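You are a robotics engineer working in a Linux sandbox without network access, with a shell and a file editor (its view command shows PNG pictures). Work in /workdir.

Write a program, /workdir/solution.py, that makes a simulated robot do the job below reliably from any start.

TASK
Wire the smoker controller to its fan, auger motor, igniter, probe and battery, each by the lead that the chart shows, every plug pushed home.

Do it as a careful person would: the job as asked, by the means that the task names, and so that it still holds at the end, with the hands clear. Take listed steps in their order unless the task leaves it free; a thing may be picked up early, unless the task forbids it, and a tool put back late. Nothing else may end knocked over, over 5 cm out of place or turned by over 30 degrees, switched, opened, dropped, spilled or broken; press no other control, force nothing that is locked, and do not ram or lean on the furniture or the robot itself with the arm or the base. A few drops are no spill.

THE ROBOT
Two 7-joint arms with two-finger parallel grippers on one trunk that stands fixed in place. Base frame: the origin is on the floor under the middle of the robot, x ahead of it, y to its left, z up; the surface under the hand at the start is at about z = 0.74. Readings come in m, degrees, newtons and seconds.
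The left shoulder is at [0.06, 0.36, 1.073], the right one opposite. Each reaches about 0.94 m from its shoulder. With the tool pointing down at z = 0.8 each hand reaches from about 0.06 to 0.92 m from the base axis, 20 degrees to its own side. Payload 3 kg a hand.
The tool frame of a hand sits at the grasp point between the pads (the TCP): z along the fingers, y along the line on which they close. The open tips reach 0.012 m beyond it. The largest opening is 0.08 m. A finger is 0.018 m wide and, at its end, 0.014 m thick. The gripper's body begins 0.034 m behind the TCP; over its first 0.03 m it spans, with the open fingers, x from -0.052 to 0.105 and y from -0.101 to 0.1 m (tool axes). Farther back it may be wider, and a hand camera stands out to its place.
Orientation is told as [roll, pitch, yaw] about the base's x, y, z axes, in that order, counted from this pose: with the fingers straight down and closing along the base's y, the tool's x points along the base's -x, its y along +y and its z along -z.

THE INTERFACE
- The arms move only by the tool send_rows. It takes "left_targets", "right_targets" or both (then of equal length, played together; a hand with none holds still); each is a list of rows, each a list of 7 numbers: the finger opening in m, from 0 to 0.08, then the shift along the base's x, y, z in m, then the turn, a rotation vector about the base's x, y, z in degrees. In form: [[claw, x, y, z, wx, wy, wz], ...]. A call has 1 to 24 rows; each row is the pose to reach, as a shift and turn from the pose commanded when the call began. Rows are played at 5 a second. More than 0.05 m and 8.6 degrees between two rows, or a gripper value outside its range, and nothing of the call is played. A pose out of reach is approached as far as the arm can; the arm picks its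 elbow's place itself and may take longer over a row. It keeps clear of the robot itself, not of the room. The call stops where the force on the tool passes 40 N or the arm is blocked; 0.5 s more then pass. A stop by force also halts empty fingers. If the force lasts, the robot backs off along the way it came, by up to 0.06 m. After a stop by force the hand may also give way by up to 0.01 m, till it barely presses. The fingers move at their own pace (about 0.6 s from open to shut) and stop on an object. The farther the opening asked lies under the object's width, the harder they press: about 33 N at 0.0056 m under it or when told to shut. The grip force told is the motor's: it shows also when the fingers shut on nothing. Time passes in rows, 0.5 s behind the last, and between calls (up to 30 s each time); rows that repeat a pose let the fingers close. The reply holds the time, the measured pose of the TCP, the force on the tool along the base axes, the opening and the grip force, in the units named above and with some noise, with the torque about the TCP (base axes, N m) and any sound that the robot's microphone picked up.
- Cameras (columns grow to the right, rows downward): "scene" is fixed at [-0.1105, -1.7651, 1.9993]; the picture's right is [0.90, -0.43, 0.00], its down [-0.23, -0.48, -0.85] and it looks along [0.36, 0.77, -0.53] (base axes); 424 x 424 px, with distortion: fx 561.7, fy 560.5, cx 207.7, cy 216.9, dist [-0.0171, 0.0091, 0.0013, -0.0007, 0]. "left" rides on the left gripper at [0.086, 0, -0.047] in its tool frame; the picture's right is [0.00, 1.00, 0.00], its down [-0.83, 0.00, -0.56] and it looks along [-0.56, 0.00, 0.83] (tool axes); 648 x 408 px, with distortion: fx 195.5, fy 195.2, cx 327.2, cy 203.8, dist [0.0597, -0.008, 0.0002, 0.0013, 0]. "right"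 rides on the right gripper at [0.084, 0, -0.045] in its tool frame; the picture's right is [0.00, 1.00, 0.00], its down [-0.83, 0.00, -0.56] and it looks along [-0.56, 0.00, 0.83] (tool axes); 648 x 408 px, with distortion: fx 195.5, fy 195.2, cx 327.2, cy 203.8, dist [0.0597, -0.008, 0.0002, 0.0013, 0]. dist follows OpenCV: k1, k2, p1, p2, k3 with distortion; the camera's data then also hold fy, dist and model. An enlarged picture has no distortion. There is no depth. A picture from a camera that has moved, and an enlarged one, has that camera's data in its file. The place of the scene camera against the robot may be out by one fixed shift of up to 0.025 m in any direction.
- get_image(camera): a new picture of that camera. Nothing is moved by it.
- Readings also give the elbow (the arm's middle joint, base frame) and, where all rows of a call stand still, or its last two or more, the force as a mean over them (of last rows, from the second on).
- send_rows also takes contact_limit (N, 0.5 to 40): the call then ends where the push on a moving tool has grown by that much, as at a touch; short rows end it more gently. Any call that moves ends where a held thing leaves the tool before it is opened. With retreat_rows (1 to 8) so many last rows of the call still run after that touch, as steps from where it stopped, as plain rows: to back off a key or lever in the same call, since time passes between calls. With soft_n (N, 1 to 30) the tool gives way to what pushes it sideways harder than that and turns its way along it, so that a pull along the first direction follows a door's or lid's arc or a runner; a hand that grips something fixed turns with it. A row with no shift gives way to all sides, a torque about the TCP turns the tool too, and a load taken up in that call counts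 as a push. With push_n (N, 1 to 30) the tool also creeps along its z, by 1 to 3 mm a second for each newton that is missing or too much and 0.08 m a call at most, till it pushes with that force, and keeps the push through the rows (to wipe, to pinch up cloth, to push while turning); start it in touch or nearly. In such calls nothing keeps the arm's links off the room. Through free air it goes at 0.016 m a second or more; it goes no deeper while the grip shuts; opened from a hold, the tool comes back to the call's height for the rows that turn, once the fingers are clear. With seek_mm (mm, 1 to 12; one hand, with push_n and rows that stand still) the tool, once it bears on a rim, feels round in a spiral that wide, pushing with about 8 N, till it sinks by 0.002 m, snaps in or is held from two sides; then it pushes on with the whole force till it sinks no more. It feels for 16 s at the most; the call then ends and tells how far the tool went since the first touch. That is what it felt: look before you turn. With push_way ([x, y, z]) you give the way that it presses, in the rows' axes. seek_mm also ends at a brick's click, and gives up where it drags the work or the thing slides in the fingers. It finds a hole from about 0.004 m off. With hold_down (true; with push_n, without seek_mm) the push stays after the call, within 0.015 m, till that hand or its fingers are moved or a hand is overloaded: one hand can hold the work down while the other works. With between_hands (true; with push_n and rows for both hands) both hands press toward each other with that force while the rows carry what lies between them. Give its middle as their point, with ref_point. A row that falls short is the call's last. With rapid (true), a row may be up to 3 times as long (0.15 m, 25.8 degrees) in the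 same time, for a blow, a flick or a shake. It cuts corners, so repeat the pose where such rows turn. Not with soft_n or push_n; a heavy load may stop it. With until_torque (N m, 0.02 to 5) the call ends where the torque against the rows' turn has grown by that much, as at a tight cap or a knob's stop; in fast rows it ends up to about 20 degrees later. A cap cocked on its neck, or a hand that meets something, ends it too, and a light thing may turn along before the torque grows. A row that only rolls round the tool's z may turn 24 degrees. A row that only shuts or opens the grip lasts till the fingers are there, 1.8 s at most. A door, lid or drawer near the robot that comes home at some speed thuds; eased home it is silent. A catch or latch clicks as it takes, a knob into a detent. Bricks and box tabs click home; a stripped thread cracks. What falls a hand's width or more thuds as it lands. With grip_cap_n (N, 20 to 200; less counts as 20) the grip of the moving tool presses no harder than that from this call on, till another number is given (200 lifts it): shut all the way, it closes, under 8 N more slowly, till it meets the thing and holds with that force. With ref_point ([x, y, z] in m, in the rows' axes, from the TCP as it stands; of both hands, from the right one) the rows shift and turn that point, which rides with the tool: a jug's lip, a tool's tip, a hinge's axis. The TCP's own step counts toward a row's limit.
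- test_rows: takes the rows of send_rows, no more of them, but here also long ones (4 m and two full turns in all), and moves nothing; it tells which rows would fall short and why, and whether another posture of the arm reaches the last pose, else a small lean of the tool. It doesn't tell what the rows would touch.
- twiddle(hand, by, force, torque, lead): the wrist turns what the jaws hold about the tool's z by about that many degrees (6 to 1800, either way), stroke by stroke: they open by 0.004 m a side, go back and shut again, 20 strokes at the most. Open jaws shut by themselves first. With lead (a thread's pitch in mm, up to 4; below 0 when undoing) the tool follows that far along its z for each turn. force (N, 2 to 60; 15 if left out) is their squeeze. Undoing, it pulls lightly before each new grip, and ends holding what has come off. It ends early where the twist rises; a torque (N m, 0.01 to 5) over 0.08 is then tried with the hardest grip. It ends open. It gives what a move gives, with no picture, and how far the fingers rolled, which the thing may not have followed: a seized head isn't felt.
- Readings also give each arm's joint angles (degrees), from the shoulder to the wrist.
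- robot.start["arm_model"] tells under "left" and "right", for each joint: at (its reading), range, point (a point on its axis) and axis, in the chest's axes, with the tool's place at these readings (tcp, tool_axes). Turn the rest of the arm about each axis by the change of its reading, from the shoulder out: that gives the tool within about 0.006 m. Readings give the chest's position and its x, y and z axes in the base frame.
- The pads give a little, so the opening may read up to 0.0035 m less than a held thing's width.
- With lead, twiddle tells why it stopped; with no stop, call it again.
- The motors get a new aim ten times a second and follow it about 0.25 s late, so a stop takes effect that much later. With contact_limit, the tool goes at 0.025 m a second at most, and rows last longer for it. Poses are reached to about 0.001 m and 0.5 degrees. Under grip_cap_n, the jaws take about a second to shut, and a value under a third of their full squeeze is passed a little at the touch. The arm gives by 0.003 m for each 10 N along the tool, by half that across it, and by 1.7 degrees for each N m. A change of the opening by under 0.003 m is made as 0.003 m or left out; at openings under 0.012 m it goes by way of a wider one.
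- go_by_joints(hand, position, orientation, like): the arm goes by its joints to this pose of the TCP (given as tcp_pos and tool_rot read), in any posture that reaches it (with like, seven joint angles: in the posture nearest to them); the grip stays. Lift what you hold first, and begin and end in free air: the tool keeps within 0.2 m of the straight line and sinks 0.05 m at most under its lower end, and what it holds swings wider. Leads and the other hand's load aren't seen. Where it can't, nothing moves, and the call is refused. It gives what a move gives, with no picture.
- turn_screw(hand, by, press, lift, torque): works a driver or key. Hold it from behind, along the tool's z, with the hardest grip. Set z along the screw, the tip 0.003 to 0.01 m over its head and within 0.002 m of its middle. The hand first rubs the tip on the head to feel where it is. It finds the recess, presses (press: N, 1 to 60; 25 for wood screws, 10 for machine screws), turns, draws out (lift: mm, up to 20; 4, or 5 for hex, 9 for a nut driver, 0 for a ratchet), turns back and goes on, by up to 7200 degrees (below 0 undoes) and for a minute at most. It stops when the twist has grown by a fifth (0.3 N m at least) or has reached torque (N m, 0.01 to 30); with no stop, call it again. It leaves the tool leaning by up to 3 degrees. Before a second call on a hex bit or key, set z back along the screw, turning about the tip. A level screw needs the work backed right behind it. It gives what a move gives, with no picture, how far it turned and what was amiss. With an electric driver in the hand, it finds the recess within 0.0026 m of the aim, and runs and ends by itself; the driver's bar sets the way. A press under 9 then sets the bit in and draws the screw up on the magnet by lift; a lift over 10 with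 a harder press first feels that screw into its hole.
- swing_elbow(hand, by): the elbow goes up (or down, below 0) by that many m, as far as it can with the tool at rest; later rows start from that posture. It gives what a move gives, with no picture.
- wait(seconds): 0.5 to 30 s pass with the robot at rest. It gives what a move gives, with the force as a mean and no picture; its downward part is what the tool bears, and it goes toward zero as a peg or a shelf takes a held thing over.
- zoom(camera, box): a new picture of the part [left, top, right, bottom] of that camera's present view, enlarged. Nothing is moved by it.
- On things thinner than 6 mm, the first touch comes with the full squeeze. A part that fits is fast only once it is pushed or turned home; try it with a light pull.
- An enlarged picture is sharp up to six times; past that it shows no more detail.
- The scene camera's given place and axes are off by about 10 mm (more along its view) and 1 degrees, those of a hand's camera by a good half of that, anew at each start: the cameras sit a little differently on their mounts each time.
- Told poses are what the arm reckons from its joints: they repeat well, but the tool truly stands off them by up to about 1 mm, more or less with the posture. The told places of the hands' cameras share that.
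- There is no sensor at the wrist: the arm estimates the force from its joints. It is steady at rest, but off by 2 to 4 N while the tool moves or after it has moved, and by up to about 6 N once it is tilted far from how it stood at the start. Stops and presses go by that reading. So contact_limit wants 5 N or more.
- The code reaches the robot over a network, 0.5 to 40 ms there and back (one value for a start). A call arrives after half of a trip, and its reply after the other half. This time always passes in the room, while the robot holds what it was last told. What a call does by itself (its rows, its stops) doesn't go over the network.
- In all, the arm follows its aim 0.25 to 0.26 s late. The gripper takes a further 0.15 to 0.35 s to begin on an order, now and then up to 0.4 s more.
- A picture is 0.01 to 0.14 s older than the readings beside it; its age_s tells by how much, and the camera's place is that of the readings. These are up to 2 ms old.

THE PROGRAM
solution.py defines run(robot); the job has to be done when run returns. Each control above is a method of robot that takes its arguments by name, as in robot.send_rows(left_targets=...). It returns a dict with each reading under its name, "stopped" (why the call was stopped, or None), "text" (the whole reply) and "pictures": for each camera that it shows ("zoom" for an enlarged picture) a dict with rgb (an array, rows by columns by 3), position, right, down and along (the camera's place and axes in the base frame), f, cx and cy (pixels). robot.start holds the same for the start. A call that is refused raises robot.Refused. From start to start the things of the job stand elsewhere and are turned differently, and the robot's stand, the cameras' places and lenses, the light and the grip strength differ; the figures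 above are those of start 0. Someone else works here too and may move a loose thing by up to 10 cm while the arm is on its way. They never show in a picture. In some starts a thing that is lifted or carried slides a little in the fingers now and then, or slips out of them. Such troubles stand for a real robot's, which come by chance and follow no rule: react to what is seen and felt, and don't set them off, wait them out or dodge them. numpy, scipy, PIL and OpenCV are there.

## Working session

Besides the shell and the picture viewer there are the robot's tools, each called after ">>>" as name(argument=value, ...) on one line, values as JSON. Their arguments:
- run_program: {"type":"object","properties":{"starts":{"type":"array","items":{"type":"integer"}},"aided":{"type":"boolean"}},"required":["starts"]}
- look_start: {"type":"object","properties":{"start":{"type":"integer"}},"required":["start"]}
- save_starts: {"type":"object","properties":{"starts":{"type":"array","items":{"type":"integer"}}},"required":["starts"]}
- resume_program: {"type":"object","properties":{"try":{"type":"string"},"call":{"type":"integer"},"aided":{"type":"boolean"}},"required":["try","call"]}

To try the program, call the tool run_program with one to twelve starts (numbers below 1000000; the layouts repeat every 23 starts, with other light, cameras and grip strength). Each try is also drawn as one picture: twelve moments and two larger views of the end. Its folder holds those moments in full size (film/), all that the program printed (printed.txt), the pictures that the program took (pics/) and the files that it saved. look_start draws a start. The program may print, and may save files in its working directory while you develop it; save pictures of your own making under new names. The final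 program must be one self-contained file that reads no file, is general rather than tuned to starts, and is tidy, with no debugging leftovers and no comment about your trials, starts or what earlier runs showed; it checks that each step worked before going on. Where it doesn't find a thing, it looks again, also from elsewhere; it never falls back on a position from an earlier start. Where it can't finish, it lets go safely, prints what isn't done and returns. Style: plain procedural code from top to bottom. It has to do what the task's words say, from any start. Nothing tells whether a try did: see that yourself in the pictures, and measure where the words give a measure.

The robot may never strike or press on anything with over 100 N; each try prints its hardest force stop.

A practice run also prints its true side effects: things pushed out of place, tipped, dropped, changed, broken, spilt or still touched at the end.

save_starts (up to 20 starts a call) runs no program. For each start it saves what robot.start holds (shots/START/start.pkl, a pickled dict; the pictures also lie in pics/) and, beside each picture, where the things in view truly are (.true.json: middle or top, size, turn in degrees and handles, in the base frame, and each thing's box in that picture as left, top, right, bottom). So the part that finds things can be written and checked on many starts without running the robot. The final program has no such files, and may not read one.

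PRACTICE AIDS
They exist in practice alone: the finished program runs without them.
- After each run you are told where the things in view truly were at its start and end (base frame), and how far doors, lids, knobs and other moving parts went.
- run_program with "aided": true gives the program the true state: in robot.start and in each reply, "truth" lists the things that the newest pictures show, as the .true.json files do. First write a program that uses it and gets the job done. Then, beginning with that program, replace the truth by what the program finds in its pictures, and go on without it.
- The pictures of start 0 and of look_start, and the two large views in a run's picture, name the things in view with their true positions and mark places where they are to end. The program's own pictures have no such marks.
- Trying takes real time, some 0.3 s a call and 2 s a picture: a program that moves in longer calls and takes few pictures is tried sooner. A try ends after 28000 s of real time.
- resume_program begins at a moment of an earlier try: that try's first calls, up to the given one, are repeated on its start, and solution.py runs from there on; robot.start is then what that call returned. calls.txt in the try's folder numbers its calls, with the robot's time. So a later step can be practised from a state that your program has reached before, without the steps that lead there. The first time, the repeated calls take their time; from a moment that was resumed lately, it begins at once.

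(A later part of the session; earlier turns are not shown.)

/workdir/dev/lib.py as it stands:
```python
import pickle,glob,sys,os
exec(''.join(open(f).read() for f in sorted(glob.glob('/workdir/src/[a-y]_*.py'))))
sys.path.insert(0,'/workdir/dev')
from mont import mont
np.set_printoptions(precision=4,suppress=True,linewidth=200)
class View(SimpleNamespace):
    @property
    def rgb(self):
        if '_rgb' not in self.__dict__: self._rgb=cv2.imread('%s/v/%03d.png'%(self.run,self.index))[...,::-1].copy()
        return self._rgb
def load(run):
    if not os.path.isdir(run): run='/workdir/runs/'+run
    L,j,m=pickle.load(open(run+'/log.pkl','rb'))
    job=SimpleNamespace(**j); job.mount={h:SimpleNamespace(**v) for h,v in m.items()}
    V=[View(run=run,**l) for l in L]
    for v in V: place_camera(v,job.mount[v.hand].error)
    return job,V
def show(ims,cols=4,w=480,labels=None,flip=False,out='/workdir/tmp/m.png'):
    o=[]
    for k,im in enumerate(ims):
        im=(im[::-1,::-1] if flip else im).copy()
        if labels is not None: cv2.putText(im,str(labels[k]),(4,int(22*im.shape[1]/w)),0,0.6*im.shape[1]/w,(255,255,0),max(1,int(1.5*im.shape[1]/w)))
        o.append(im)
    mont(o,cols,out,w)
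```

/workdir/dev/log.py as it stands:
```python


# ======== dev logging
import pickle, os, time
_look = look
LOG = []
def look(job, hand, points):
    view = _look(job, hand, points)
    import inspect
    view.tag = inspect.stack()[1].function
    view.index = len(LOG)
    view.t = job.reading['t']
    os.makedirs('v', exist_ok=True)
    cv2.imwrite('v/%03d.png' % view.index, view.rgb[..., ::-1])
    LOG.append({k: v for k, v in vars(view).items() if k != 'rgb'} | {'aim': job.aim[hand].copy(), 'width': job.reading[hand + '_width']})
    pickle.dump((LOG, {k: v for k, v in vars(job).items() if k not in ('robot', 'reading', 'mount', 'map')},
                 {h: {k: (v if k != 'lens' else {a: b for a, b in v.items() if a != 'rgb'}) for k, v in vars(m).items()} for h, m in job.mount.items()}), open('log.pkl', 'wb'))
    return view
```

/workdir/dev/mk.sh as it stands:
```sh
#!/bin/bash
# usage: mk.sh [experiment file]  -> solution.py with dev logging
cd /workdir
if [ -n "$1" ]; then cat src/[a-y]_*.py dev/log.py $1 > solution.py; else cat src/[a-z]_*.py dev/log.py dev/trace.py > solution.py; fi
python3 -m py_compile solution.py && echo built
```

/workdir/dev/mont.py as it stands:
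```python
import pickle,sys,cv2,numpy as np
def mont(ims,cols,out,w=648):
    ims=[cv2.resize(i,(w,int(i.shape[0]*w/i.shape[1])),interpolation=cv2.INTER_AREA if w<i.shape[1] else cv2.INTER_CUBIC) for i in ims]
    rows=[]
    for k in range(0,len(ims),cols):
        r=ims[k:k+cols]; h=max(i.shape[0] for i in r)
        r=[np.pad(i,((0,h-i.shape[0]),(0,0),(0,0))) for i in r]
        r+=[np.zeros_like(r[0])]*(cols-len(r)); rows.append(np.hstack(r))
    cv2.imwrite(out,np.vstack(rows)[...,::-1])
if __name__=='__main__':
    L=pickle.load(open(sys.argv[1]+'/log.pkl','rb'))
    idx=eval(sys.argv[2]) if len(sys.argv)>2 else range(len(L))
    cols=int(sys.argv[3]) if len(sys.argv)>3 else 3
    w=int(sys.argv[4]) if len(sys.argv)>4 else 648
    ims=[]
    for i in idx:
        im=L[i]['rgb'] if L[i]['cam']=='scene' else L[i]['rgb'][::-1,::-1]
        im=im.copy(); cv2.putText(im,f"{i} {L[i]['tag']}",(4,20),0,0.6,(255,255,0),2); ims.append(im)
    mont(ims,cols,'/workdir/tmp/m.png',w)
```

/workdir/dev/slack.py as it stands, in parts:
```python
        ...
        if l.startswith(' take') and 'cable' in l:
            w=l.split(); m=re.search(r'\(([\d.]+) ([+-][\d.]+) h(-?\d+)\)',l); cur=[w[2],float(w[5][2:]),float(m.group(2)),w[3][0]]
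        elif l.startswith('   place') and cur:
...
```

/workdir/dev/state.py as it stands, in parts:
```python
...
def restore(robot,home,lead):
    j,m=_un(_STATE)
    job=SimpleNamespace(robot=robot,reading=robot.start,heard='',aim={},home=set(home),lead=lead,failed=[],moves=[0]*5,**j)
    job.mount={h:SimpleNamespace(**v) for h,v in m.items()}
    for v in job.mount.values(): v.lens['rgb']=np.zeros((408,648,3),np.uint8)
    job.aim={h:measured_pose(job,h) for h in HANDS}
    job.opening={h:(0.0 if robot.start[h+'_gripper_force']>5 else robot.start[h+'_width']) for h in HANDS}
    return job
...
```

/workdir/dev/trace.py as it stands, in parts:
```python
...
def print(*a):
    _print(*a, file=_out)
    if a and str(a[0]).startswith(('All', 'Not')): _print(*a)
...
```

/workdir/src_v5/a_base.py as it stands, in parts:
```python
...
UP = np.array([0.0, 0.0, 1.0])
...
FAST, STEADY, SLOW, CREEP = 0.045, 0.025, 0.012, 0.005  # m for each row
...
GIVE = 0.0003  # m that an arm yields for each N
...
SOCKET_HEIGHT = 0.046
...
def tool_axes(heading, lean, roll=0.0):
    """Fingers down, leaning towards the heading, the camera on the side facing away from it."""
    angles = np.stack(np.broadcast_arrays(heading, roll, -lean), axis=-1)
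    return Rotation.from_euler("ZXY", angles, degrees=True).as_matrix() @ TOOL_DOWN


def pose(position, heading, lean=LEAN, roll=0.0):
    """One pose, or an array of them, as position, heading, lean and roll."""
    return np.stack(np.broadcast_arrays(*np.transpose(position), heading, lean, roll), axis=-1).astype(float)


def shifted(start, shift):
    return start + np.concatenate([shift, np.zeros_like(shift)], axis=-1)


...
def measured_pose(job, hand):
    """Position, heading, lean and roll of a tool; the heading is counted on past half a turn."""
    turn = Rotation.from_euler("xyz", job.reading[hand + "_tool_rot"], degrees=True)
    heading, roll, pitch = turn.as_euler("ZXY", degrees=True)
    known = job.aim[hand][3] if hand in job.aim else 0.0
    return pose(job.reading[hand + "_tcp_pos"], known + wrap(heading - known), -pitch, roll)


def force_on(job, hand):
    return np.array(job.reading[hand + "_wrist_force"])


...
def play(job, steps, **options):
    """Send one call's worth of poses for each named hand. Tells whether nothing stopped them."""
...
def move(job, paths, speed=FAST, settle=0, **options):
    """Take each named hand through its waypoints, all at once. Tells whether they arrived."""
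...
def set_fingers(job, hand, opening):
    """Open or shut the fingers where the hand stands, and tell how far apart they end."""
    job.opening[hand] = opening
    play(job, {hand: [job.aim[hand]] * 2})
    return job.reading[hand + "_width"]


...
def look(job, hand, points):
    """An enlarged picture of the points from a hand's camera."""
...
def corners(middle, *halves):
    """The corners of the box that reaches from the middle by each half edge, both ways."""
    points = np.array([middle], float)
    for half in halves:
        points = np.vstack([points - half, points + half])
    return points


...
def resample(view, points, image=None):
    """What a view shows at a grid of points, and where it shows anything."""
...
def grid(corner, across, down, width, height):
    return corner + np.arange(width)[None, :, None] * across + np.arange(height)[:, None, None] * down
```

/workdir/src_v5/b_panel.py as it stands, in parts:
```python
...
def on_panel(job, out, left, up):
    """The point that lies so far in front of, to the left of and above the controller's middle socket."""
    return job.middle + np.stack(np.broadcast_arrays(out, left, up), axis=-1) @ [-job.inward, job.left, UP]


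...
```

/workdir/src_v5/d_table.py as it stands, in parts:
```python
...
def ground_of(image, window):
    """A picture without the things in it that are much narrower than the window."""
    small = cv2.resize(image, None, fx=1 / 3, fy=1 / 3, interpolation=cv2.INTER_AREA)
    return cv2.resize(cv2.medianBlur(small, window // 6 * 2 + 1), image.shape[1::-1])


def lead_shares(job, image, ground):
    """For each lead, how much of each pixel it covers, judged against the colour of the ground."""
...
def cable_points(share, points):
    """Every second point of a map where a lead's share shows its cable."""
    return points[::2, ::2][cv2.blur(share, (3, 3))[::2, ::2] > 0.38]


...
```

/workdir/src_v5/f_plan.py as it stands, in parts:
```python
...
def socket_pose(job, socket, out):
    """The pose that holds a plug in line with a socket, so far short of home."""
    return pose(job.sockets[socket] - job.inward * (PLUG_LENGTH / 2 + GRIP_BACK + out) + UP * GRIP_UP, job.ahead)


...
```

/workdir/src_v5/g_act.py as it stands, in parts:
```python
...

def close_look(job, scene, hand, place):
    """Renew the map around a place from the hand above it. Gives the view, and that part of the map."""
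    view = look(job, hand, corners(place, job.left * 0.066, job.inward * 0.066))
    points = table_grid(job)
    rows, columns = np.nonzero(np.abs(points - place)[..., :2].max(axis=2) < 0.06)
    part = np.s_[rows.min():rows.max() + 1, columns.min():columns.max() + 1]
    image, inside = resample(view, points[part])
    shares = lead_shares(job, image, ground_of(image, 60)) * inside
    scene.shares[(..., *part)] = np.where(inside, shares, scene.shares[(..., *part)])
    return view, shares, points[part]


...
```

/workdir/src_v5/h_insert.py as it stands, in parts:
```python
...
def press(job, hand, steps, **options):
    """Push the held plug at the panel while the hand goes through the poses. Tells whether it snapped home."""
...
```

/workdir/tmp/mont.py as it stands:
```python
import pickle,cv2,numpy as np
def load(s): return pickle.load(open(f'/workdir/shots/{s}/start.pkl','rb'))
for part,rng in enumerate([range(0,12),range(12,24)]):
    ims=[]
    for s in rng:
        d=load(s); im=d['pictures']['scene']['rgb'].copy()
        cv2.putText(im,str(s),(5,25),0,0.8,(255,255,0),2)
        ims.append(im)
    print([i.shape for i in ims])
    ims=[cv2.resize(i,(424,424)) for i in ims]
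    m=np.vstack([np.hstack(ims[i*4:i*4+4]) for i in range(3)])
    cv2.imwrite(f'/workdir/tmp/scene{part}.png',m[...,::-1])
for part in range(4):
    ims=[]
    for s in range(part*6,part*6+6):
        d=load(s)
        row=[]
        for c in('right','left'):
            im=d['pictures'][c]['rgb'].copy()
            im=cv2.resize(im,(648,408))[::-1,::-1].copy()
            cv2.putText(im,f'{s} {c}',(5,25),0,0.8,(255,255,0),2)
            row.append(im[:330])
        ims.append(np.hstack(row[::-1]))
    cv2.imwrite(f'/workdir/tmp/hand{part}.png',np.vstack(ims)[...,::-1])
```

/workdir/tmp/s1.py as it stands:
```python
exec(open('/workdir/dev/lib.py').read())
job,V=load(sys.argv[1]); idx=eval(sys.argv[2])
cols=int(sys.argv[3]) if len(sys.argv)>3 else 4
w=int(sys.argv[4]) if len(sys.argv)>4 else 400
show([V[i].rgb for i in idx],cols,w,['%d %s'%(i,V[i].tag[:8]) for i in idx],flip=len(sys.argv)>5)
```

View /workdir/tmp/m.png

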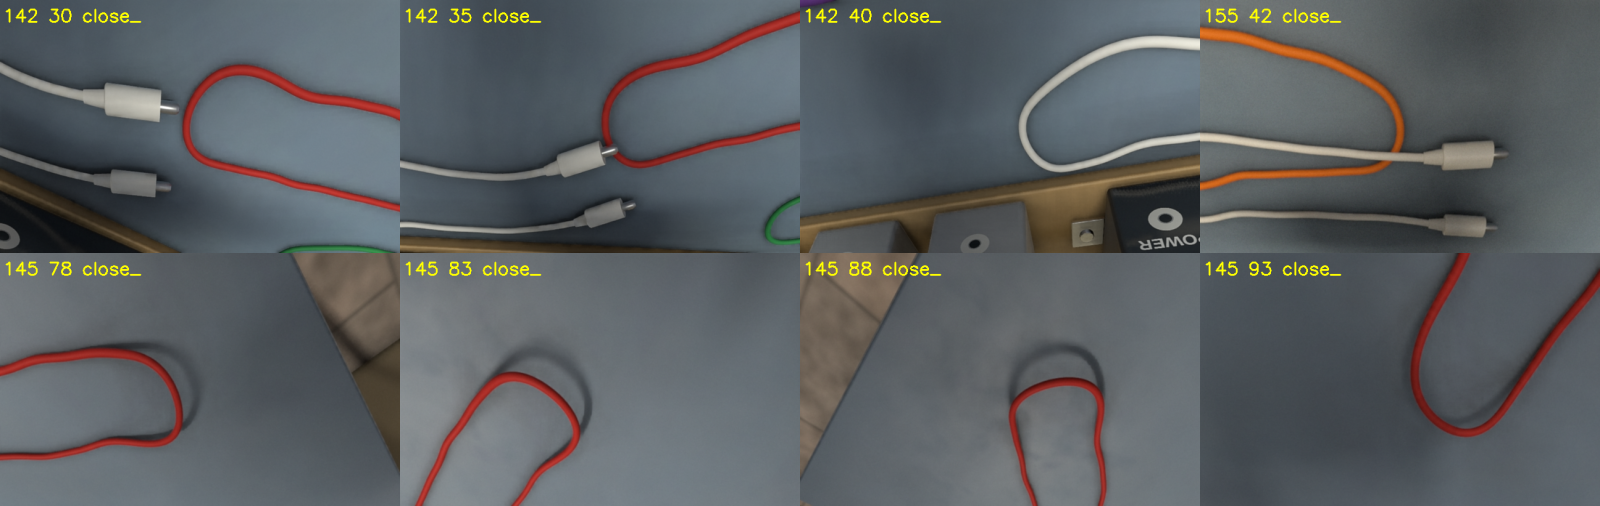

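```bash
cd /workdir && grep -A16 "SURVEY #499" runs/021_start149/trace.txt | cut -c1-260; echo; grep -A16 "SURVEY #257" runs/021_start150/trace.txt | cut -c1-260; python3 - <<'EOF'
exec(open('/workdir/dev/lib.py').read())
ims=[];lab=[]
for run,idx in (('021_start149',[208,209,210,212]),('021_start150',[102,103,104,106])):
    job,V=load(run)
    for i in idx: ims.append(V[i].rgb); lab.append('%s %d %s'%(run[-3:],i,V[i].tag[:6]))
show(ims,4,400,lab,flip=True)
EOF
```

```text
SURVEY #499 v204 t756 lead white home [0, 1, 2, 3, 5, 6, 7, 8, 9] w(0.155 -0.276 h79)
   direct 0.16
 take wire white right body (0.157 -0.287 h79) cost 0.16 #499 v208
   shut w=0.0118 z=0.3 F [-2.2  0.7  6. ] open 0.022 q [9, 37, -3, 118, 56, 30, -124]
   plug_in socket 4 #505 v209
   ring [ 0.   0.1 -0.3] bias [-0.  -0.2  1.6]
   push seek 0.2 -0.8 6.2 lean 22 dt 10  F0
   push rock 0.4 -1.0 3.9 lean 31 dt 4  F-4
   push rock 3.3 -0.7 5.3 lean 17 dt 4  F-3
   !! #515 t791 stopped in row 6 (right hand): the held thing left the tool; the commanded pose is now the measured one []
   move failed plug_in {'right': array([ 2., -1.,  6., -0.,  0.,  0.])}
SURVEY #523 v210 t798 lead white home [0, 1, 2, 3, 5, 6, 7, 8, 9] w(0.018 -0.138 h-2)
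   direct inf
SURVEY #528 v214 t799 lead white home [0, 1, 2, 3, 5, 6, 7, 8, 9] w(0.094 -0.175 h-140)
   direct inf
   UNPLUG 9 #528
   shut w=0.0118 z=40.0 F [0.3 3.1 1.6] open 0.022 q [26, 50, -26, 100, 60, 16, -42]

SURVEY #257 v98 t407 lead purple home [0, 1, 3, 5, 6] p(0.209 -0.128 h-100) g(0.147 -0.264 h89) g(0.193 -0.265 h85) w(0.126 +0.468 h107) w(0.173 +0.459 h114)
   direct 0.40
 take wire purple right body (0.209 -0.117 h-76) cost 0.40 #257 v102
   shut w=0.0118 z=0.5 F [-0.8  0.5  2.6] open 0.026 q [75, 57, -44, 103, 24, 48, 109]
   plug_in socket 7 #263 v103
   ring [-0.  -0.1 -0.3] bias [0.  0.4 0.5]
   push seek -0.8 -1.0 7.0 lean 24 dt 18  F-11
   push rock -0.6 -0.2 7.2 lean 34 dt 4  F-5
   push rock 3.8 -0.2 7.7 lean 18 dt 4  F-6
   !! #273 t451 stopped in row 6 (right hand): the held thing left the tool; the commanded pose is now the measured one []
   move failed plug_in {'right': array([ 7., -1.,  8., -0.,  1.,  0.])}
SURVEY #281 v104 t457 lead purple home [0, 1, 3, 5, 6] g(0.147 -0.265 h89) g(0.193 -0.265 h85) w(0.126 +0.469 h107) w(0.173 +0.459 h114)
   direct inf
SURVEY #286 v108 t459 lead purple home [0, 1, 3, 5, 6] g(0.147 -0.264 h89) g(0.193 -0.265 h85) w(0.125 +0.467 h107) w(0.173 +0.458 h114)
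   direct inf
   UNPLUG 3 #286
   shut w=0.0118 z=39.4 F [-0.5 -1.  -0.4] open 0.022 q [56, 66, -38, 77, 39, 28, 12]
```

View /workdir/tmp/m.png

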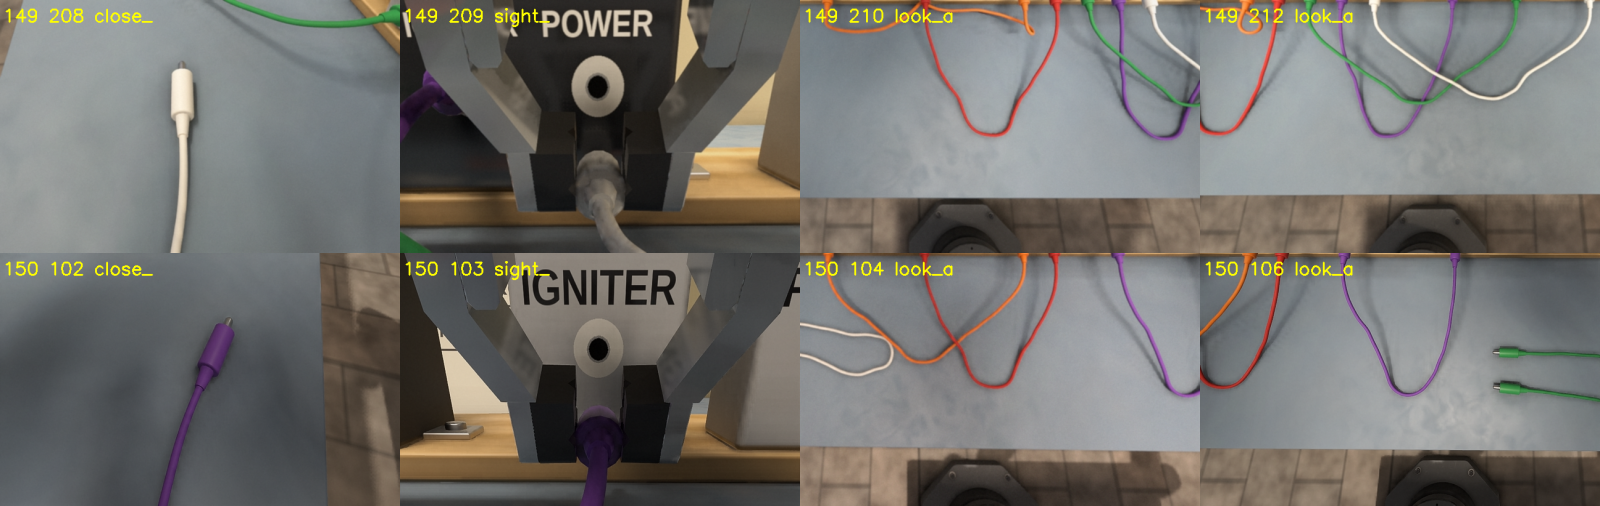

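```bash
cd /workdir && sed -n 262,275p runs/021_start150/calls.txt; sed -n 504,516p runs/021_start149/calls.txt; python3 dev/state.py 021_start150 > tmp/st150.py && cat > tmp/x33_body.py <<'EOF'
def side(job, s):
    look(job, 'left', corners(job.sockets[s] - job.inward * 0.02, job.inward * 0.03, UP * 0.025))
    look(job, 'right', corners(job.sockets[s] - job.inward * 0.02, job.left * 0.02, UP * 0.02))
def tell(job, name, home):
    print(name, np.round((measured_pose(job, 'right') - home) * [1000, 1000, 1000, 1, 1, 1], 1), force_on(job, 'right'), job.reading['right_width'], job.heard, job.reading['stopped'])
def run(robot):
    job = restore(robot, [], 2); hand = 'right'; s = 7
    home = shifted(socket_pose(job, s, 0.0), np.array([0, 0.0003, 0.0002]))
    tell(job, 'start', home); print(robot.start['text'][:900])
    play(job, {hand: [shifted(job.aim[hand], -job.inward * 0.002)] * 2})
    move(job, {'left': [pose(on_panel(job, 0.16, 0.1, 0.1), -60, 10), pose(on_panel(job, 0.15, 0.03, 0.02), -60, 20)]}, STEADY, settle=1)
    side(job, s); tell(job, 'eased', home)
    now = measured_pose(job, hand); job.aim[hand] = now
    goal = shifted(home, job.inward * ((now - home)[:3] @ job.inward))
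    move(job, {hand: [goal]}, 0.002, settle=1); side(job, s); tell(job, 'straightened', home)
    press(job, hand, [job.aim[hand]] * 8); side(job, s); tell(job, 'pushed', home)
EOF
(cat tmp/st150.py tmp/x33_body.py) > tmp/x33.py && dev/mk.sh tmp/x33.py
```

```text
262 417.1 s send_rows
263 418.0 s send_rows
264 421.5 s send_rows
265 423.0 s send_rows
266 423.1 s zoom
267 424.4 s send_rows
268 441.9 s send_rows
269 444.8 s send_rows
270 445.7 s send_rows
271 448.6 s send_rows
272 449.5 s send_rows
273 450.9 s send_rows
274 451.8 s send_rows
275 453.3 s send_rows
504 765.1 s send_rows
505 766.1 s send_rows
506 769.9 s send_rows
507 771.4 s send_rows
508 771.4 s zoom
509 772.7 s send_rows
510 782.2 s send_rows
511 785.2 s send_rows
512 786.1 s send_rows
513 789.0 s send_rows
514 789.9 s send_rows
515 791.4 s send_rows
516 792.1 s send_rows
built
```

>>> resume_program(try="021_start150", call=268)

```text
start 150: the program ran to its end; ended at 453 s after 12 calls; force stops 0; side effects: rig purple lead a is still touched; picture: runs/025_start150/film.png
truly, at the start (base frame, m): orange lead middle [0.613, -0.026, 0.742]; orange plug middle [0.6, -0.145, 0.746], turned 90.0 degrees; orange plug middle [0.644, -0.142, 0.746], turned 178.0 degrees; red lead middle [0.603, 0.144, 0.742]; red plug middle [0.628, 0.261, 0.746], turned 145.0 degrees; red plug middle [0.669, 0.244, 0.746], turned 4.0 degrees; purple lead middle [0.739, -0.209, 0.742]; purple plug middle [0.672, -0.303, 0.746], turned 3.0 degrees; purple plug middle [0.709, -0.328, 0.746], turned 141.0 degrees; green lead middle [0.681, 0.322, 0.742]; green plug middle [0.605, 0.414, 0.746], turned 79.0 degrees; green plug middle [0.643, 0.436, 0.746], turned 63.0 degrees; white lead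 middle [0.754, -0.051, 0.743]; white plug middle [0.706, 0.046, 0.746], turned -151.0 degrees; white plug middle [0.743, 0.071, 0.746], turned -150.0 degrees
truly, at the end (base frame, m): orange lead middle [0.683, 0.264, 0.765]; orange plug middle [0.777, 0.134, 0.786], turned -82.0 degrees; orange plug middle [0.777, 0.395, 0.786], turned -164.0 degrees; red lead middle [0.669, 0.175, 0.761]; red plug middle [0.777, 0.265, 0.786], turned -90.0 degrees; red plug middle [0.777, 0.092, 0.786], turned -89.0 degrees; purple lead middle [0.665, -0.074, 0.766]; purple plug middle [0.775, -0.14, 0.787], turned 70.0 degrees; purple plug middle [0.777, 0.008, 0.786], turned -94.0 degrees; green lead middle [0.611, -0.331, 0.743]; green plug middle [0.595, -0.214, 0.747], turned 167.0 degrees; green plug middle [0.641, -0.213, 0.747], turned 5.0 degrees; white lead middle [0.645, 0.394, 0.742]; white plug middle [0.619, 0.503, 0.747], turned -159.0 degrees; white plug middle [0.665, 0.512, 0.747], turned -165.0 degrees; wiring chart middle [1.053, 0.102, 0.873], turned -84.0 degrees
start [-0.8 -1.2  6.5  0.2 -0.2  2.3] [-11.   -2.    2.9] 0.0122  None
t: 441.9
left_tcp_pos: [0.6296, 0.5797, 1.0092]
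left_tool_rot: [0.1, 0.0, 0.2]
left_wrist_force: [-1.1, -1.6, -0.1]
left_mean force: [-0.98, -1.96, 0.05]
left_wrist_torque: [0.19, -0.04, -0.03]
left_width: 0.0236
left_gripper_force: 0.1
left_joint angles: [32.2, 25.4, -59.4, 108.4, 25.1, 60.4, -37.3]
left_elbow: [0.245, 0.328, 1.34]
right_tcp_pos: [0.7642, -0.1418, 0.8005]
right_tool_rot: [2.5, -23.8, -0.8]
right_wrist_force: [-11.0, -2.0, 2.9]
right_mean force: [-8.41, 1.19, -0.86]
right_wrist_torque: [-0.04, 0.32, -0.15]
right_width: 0.0122
right_gripper_force: 27.0
right_joint angles: [26.6, 48.2, -9.7, 97.8, 3.6, 11.3, 18.4]
right_elbow: [0.325, -0.2431, 1.2231]
right joints allow a turn about the tool's z of: [130.0, -270.0]
the right tool went since the first touch: [0.0052, -0.001, 0.0068]
chest position: [-0.0004, 0.0, 1.0732]
chest axes: [[1.0, 0.0, 0.0003], [0.0, 1.0, 0.0], [-0
eased [-0.8 -1.   6.5  0.1 -0.1  2.3] [-5.3 -1.8 -1.1] 0.0118  None
straightened [-1.1  0.2  4.1 -0.2  0.3  0.2] [-10.7  -0.7   3.8] 0.0118  None
pushed [ 1.7  0.3  2.1 -0.   0.3  0.3] [-6.5  0.9  1.3] 0.0118  None
```

```bash
cd /workdir; python3 tmp/s1.py 025_start150 "[0,2,4,1,3,5]" 3 500 flip
```

```text
(no output)
```

View /workdir/tmp/m.png

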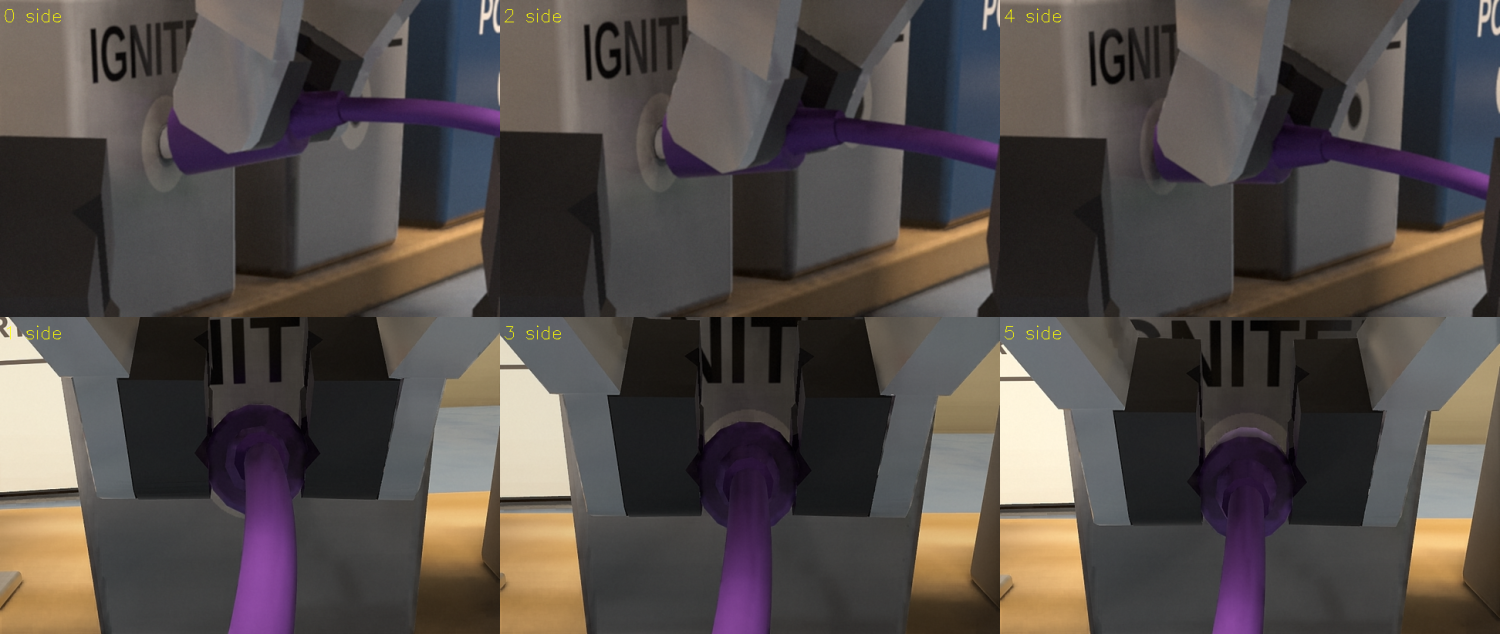

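```bash
cd /workdir && cat > tmp/x34_body.py <<'EOF'
def side(job, s):
    look(job, 'left', corners(job.sockets[s] - job.inward * 0.02, job.inward * 0.03, UP * 0.025))
def tell(job, name, home):
    job.heard += ''
    print(name, 't%.1f' % job.reading['t'], np.round((measured_pose(job, 'right') - home) * [1000, 1000, 1000, 1, 1, 1], 1), force_on(job, 'right'), job.reading.get('right_mean force'), job.reading['right_width'], job.reading['right_gripper_force'], job.heard, job.reading['stopped'])
def run(robot):
    job = restore(robot, [], 2); hand = 'right'; s = 7
    home = shifted(socket_pose(job, s, 0.0), np.array([0, 0.0003, 0.0002]))
    tell(job, 'start', home)
    move(job, {'left': [pose(on_panel(job, 0.16, 0.1, 0.1), -60, 10), pose(on_panel(job, 0.15, 0.03, 0.02), -60, 20)]}, STEADY, settle=1)
    side(job, s)
    play(job, {hand: [job.aim[hand]] * 2}, push_n=9, push_way=job.inward.tolist(), seek_mm=4); tell(job, 'seek', home); side(job, s)
    for n in (16, 22, 26, 30):
        play(job, {hand: [job.aim[hand]] * 6}, push_n=n, push_way=job.inward.tolist()); tell(job, 'push %d' % n, home); side(job, s)
        if 'snap' in job.heard: break
EOF
(cat tmp/st150.py tmp/x34_body.py) > tmp/x34.py && dev/mk.sh tmp/x34.py
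```

```text
built
```

>>> resume_program(try="021_start150", call=267)

```text
start 150: the program ran to its end; ended at 451 s after 9 calls; force stops 0; side effects: rig purple lead a is still touched; picture: runs/026_start150/film.png
truly, at the start (base frame, m): orange lead middle [0.613, -0.026, 0.742]; orange plug middle [0.6, -0.145, 0.746], turned 90.0 degrees; orange plug middle [0.644, -0.142, 0.746], turned 178.0 degrees; red lead middle [0.603, 0.144, 0.742]; red plug middle [0.628, 0.261, 0.746], turned 145.0 degrees; red plug middle [0.669, 0.244, 0.746], turned 4.0 degrees; purple lead middle [0.739, -0.209, 0.742]; purple plug middle [0.672, -0.303, 0.746], turned 3.0 degrees; purple plug middle [0.709, -0.328, 0.746], turned 141.0 degrees; green lead middle [0.681, 0.322, 0.742]; green plug middle [0.605, 0.414, 0.746], turned 79.0 degrees; green plug middle [0.643, 0.436, 0.746], turned 63.0 degrees; white lead middle [0.754, -0.051, 0.743]; white plug middle [0.706, 0.046, 0.746], turned -151.0 degrees; white plug middle [0.743, 0.071, 0.746], turned -150.0 degrees
truly, at the end (base frame, m): orange lead middle [0.683, 0.264, 0.765]; orange plug middle [0.777, 0.134, 0.786], turned -82.0 degrees; orange plug middle [0.777, 0.395, 0.786], turned -164.0 degrees; red lead middle [0.669, 0.175, 0.761]; red plug middle [0.777, 0.265, 0.786], turned -90.0 degrees; red plug middle [0.777, 0.092, 0.786], turned -89.0 degrees; purple lead middle [0.666, -0.073, 0.765]; purple plug middle [0.776, -0.14, 0.787], turned 77.0 degrees; purple plug middle [0.777, 0.008, 0.786], turned -94.0 degrees; green lead middle [0.611, -0.331, 0.743]; green plug middle [0.595, -0.214, 0.747], turned 167.0 degrees; green plug middle [0.641, -0.213, 0.747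], turned 5.0 degrees; white lead middle [0.645, 0.394, 0.742]; white plug middle [0.619, 0.503, 0.747], turned -159.0 degrees; white plug middle [0.665, 0.512, 0.747], turned -165.0 degrees; wiring chart middle [1.053, 0.102, 0.873], turned -84.0 degrees
start t424.4 [-11.4  -0.7  -0.2   0.2   0.    0.2] [-0.7  0.9  0.7] None 0.0118 27.1  None
seek t447.8 [-1.1  0.6  1.9 -0.  -0.5 -1. ] [-9.9  1.6 -1.2] [-9.14, 0.17, -0.25] 0.0122 26.9  None
push 16 t449.5 [-1.   0.6  1.9 -0.1 -0.4 -1.4] [-17.   -0.8   1.4] [-15.76, -0.03, 0.65] 0.0118 27.6  None
push 22 t451.3 [ 2.1  0.3  1.9  0.  -0.4 -1.4] [-17.7  -0.5   1.3] [-18.12, -0.66, 2.15] 0.0118 27.1 heard: snap None
```

```bash
cd /workdir; python3 tmp/s1.py 026_start150 "range(len(V))" 3 400 flip
```

```text
(no output)
```

View /workdir/tmp/m.png

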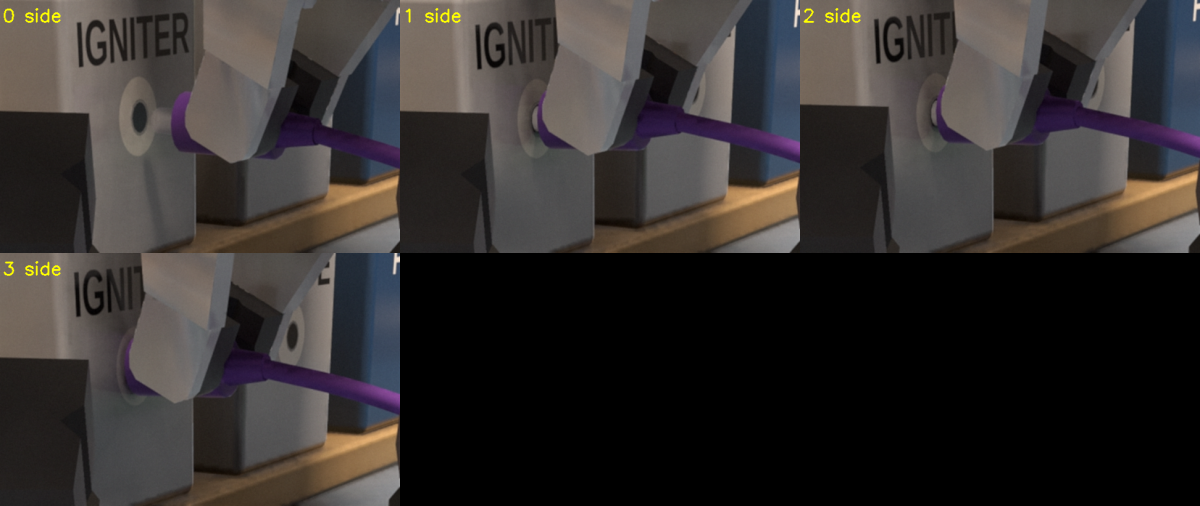

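```bash
cd /workdir && grep -A8 "SURVEY #215" runs/021_start155/trace.txt | cut -c1-200; cat runs/021_start155/printed.txt; ls runs/021_start155/film; python3 - <<'EOF'
exec(open('/workdir/dev/lib.py').read())
job,V=load('021_start155')
ims=[]
for v in V[-4:]:
    pts=grid(on_panel(job,0.005,0.12,0.025),-job.left*0.0002,-UP*0.0002,1200,300)
    im,ins=resample(v,pts)
    if ins.mean()>0.8: ims.append(im)
cv2.imwrite('/workdir/tmp/m.png',np.vstack(ims)[...,::-1])
EOF
```

```text
SURVEY #215 v85 t361 lead red home [0, 5] r(0.155 +0.061 h95) r(0.206 +0.061 h91) p(0.108 -0.466 h-60) p(0.166 -0.491 h-56) g(0.110 +0.370 h-48) g(0.058 +0.395 h-50) w(0.162 -0.378 h91) w(0.124 -0.368
   direct 0.39
 take wire red left body (0.155 +0.050 h83) cost 0.39 #215 v89
   shut w=0.0119 z=0.4 F [ 1.7 -0.3  5.9] open 0.022 q [67, 61, -50, 105, 32, 48, 99]
   plug_in socket 1 #221 v90
   ring [-0.   0.2  1.4] bias [ 0.  -0.1 -0.6]
   push seek 1.7 -1.6 -1.0 lean 22 dt 12 snap F2
SURVEY #233 v91 t397 lead red home [0, 1, 5] r(0.219 +0.078 h94) p(0.107 -0.466 h-60) p(0.166 -0.490 h-56) g(0.110 +0.370 h-48) g(0.058 +0.395 h-50) w(0.161 -0.378 h90) w(0.123 -0.368 h82)
   direct 0.08
All five leads are plugged in at both ends.
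00_0s.png
01_25s.png
02_63s.png
03_92s.png
04_124s.png
05_177s.png
06_242s.png
07_306s.png
08_390s.png
09_482s.png
10_634s.png
11_776s.png
```

View /workdir/tmp/m.png

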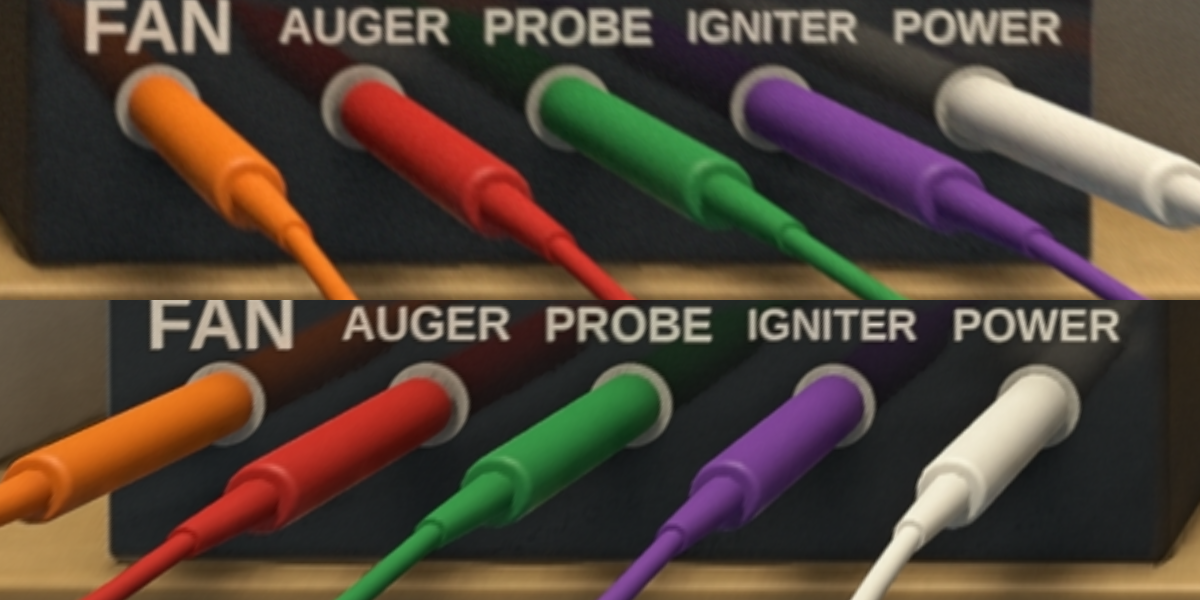

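```bash
cd /workdir && cat > tmp/a1.py <<'EOF'
exec(open('/workdir/dev/lib.py').read())
import re
D=[];L=[]
for run in sorted(glob.glob('/workdir/runs/021_*')):
    job,V=load(run)
    for v in V:
        if v.tag=='close_look':
            m=job.mount[v.hand]; tool=tool_axes(*v.aim[3:])
            d=(v.told_origin-(v.aim[:3]+tool@m.origin))*1000
            D.append(d)
    T=open(run+'/trace.txt').read().splitlines()
    for i,l in enumerate(T):
        if l.startswith(' take') and 'cable' in l:
            k=int(re.search(r' v(\d+)',l).group(1)); lead=['orange','red','purple','green','white'].index(l.split()[2])
            if k+1<len(V) and V[k+1].tag=='close_look':
                v=V[k+1]; m=re.search(r'\(([\d.]+) ([+-][\d.]+) h(-?\d+)\)',T[i+1]); o,a,h=map(float,m.groups())
                g=on_panel(job,o,a,0.004-SOCKET_HEIGHT)
                pts=grid(g+job.left*0.06+job.inward*0.06,-job.left*0.001,-job.inward*0.001,120,120)
                im,ins=resample(v,pts); sh=lead_shares(job,im,ground_of(im,60))*ins
                P=cable_points(sh[lead],pts)
                L.append((np.sort(np.r_[np.linalg.norm(P-g,axis=1),[1]*5])[3]*1000,run[-3:],k+1,len(P)))
D=np.array(D); print(np.percentile(D,[0,1,5,25,50,75,95,99,100],axis=0).round(1))
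L.sort(); print([round(x[0]) for x in L]); print([(round(x[0]),)+x[1:] for x in L[-14:]]); print([x for x in L if x[1]=='149'])
EOF
python3 tmp/a1.py
```

```text
[[-4.3 -4.2 -1.6]
 [-2.1 -2.9 -1.6]
 [-1.5 -1.7 -1. ]
 [-0.8 -0.6 -0.4]
 [-0.3 -0.1 -0. ]
 [ 0.4  0.4  0.4]
 [ 1.4  1.1  1. ]
 [ 1.8  1.5  2. ]
 [ 3.4  3.   3.1]]
[2, 2, 2, 2, 2, 2, 2, 2, 2, 2, 2, 2, 2, 2, 2, 2, 2, 2, 2, 2, 2, 2, 2, 2, 2, 2, 2, 2, 2, 2, 2, 2, 2, 2, 2, 2, 2, 2, 2, 2, 2, 2, 2, 2, 2, 2, 2, 2, 2, 2, 2, 2, 2, 2, 2, 2, 2, 2, 2, 2, 2, 2, 2, 2, 2, 2, 2, 2, 3, 3, 3, 3, 3, 3, 3, 3, 3, 3, 3, 3, 3, 3, 3, 3, 3, 3, 3, 3, 3, 3, 3, 3, 3, 3, 4, 4, 4, 4, 4, 4, 4, 4, 4, 4, 4, 4, 4, 4, 4, 4, 4, 4, 4, 4, 4, 4, 4, 4, 6, 6, 6, 6, 6, 6, 6, 6, 7, 7, 7, 7, 10, 10, 10, 14, 1000]
[(6, '143', 127, 280), (6, '156', 49, 324), (6, '150', 127, 189), (6, '143', 85, 247), (6, '145', 94, 267), (7, '158', 31, 230), (7, '158', 73, 261), (7, '150', 133, 224), (7, '145', 49, 219), (10, '149', 99, 585), (10, '143', 91, 218), (10, '149', 43, 368), (14, '155', 132, 144), (1000, '156', 43, 0)]
[(np.float64(2.0000000000000715), '149', 167, 201), (np.float64(2.0000000000000715), '149', 237, 184), (np.float64(2.000000000000072), '149', 37, 220), (np.float64(2.000000000000072), '149', 161, 191), (np.float64(2.8284271247461343), '149', 197, 178), (np.float64(2.8284271247462125), '149', 31, 216), (np.float64(4.47213595499959), '149', 125, 258), (np.float64(5.656854249492347), '149', 143, 242), (np.float64(9.999999999999913), '149', 99, 585), (np.float64(10.000000000000114), '149', 43, 368)]
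```

```bash
cd /workdir && cat > tmp/x35_body.py <<'EOF'
def side(job, s):
    look(job, 'left', corners(job.sockets[s] - job.inward * 0.025, job.inward * 0.035, UP * 0.025))
def tell(job, name, home):
    print(name, 't%.1f' % job.reading['t'], np.round((measured_pose(job, 'right') - home) * [1000, 1000, 1000, 1, 1, 1], 1), force_on(job, 'right'), job.reading['right_width'], job.heard, job.reading['stopped'])
def run(robot):
    job = restore(robot, [], 2); hand = 'right'; s = 7
    home = shifted(socket_pose(job, s, 0.0), np.array([0, 0.0003, 0.0002]))
    tell(job, 'start', home)
    move(job, {'left': [pose(on_panel(job, 0.16, 0.1, 0.1), -60, 10), pose(on_panel(job, 0.15, 0.03, 0.02), -60, 20)]}, STEADY, settle=1)
    for n in (8, 16):
        play(job, {hand: [job.aim[hand]] * 5}, push_n=n, push_way=job.inward.tolist()); tell(job, 'push %d' % n, home); side(job, s)
    load = -force_on(job, hand) @ job.inward
    play(job, {hand: [shifted(job.aim[hand], -job.inward * GIVE * (load - 3))] * 2}); job.aim[hand] = measured_pose(job, hand); tell(job, 'eased', home)
    set_fingers(job, hand, 0.02); side(job, s); tell(job, 'open', home)
    move(job, {hand: [shifted(home, -job.inward * 0.021 - UP * 0.002)]}, CREEP, settle=1); side(job, s)
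    set_fingers(job, hand, 0.0); side(job, s); tell(job, 'shut', home)
    move(job, {hand: [shifted(home, -job.inward * 0.021)]}, CREEP, settle=1); side(job, s); tell(job, 'up', home)
    for n in (8, 16, 22, 27):
        play(job, {hand: [job.aim[hand]] * 5}, push_n=n, push_way=job.inward.tolist()); tell(job, 'push %d' % n, home); side(job, s)
        if 'snap' in job.heard: break
EOF
(cat tmp/st150.py tmp/x35_body.py) > tmp/x35.py && dev/mk.sh tmp/x35.py
```

```text
built
```

>>> resume_program(try="021_start150", call=267)

```text
start 150: the program ran to its end; ended at 446 s after 23 calls; force stops 0; side effects: rig purple lead a is still touched; picture: runs/027_start150/film.png
truly, at the start (base frame, m): orange lead middle [0.613, -0.026, 0.742]; orange plug middle [0.6, -0.145, 0.746], turned 90.0 degrees; orange plug middle [0.644, -0.142, 0.746], turned 178.0 degrees; red lead middle [0.603, 0.144, 0.742]; red plug middle [0.628, 0.261, 0.746], turned 145.0 degrees; red plug middle [0.669, 0.244, 0.746], turned 4.0 degrees; purple lead middle [0.739, -0.209, 0.742]; purple plug middle [0.672, -0.303, 0.746], turned 3.0 degrees; purple plug middle [0.709, -0.328, 0.746], turned 141.0 degrees; green lead middle [0.681, 0.322, 0.742]; green plug middle [0.605, 0.414, 0.746], turned 79.0 degrees; green plug middle [0.643, 0.436, 0.746], turned 63.0 degrees; white lead middle [0.754, -0.051, 0.743]; white plug middle [0.706, 0.046, 0.746], turned -151.0 degrees; white plug middle [0.743, 0.071, 0.746], turned -150.0 degrees
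truly, at the end (base frame, m): orange lead middle [0.683, 0.264, 0.765]; orange plug middle [0.777, 0.134, 0.786], turned -82.0 degrees; orange plug middle [0.777, 0.395, 0.786], turned -164.0 degrees; red lead middle [0.669, 0.175, 0.761]; red plug middle [0.777, 0.265, 0.786], turned -90.0 degrees; red plug middle [0.777, 0.092, 0.786], turned -89.0 degrees; purple lead middle [0.666, -0.072, 0.764]; purple plug middle [0.777, -0.14, 0.786], turned -118.0 degrees; purple plug middle [0.777, 0.008, 0.786], turned -93.0 degrees; green lead middle [0.611, -0.331, 0.743]; green plug middle [0.595, -0.214, 0.747], turned 167.0 degrees; white lead middle [0.645, 0.394, 0.742]; white plug middle [0.619, 0.503, 0.747], turned -159.0 degrees; white plug middle [0.665, 0.512, 0.747], turned -165.0 degrees; wiring chart middle [1.053, 0.102, 0.873], turned -84.0 degrees
start t424.4 [-11.4  -0.7  -0.2   0.2   0.    0.2] [-0.7  0.9  0.7] 0.0118  None
push 8 t431.7 [-6.3 -0.8 -0.4  0.2 -0.1  0.2] [-3.9 -0.6  0.5] 0.0118  None
push 16 t433.3 [-3.3 -0.   0.1  0.1 -0.3  0.1] [-14.4  -1.1   2.5] 0.0118  None
eased t434.2 [-3.3 -0.1 -0.   0.2 -0.1  0.2] [-6.4  0.6  0.8] 0.0118  None
open t435.9 [-3.3 -0.1  0.1  0.2  0.   0.2] [-1.4  0.7  0.7] 0.0198  None
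shut t438.8 [-20.   -0.1  -2.2  -0.3   0.2  -0.2] [-0.8  0.3 -0.4] 0.0061  None
up t439.8 [-19.9  -0.3  -0.9  -0.3   0.1  -0.3] [-0.8  0.8 -1.8] 0.0061  None
push 8 t441.3 [-19.8  -0.2  -0.7  -0.3   0.   -0.3] [-7.7  0.1 -0.9] 0.0061  None
push 16 t442.9 [-19.6   0.7  -0.4  -0.2  -0.2  -0.3] [-15.6   1.5   0.4] 0.0061  None
push 22 t444.4 [-16.3   1.5  -0.9  -0.1  -0.2  -0.3] [-16.3   0.6  -0.7] 0.0061  None
push 27 t445.9 [-14.3   0.9  -2.3  -0.2  -0.6  -0.5] [-27.1  -0.5   1.3] 0.0061 heard: snap None
```

```bash
cd /workdir; python3 tmp/s1.py 027_start150 "range(len(V))" 4 400 flip
```

```text
(no output)
```

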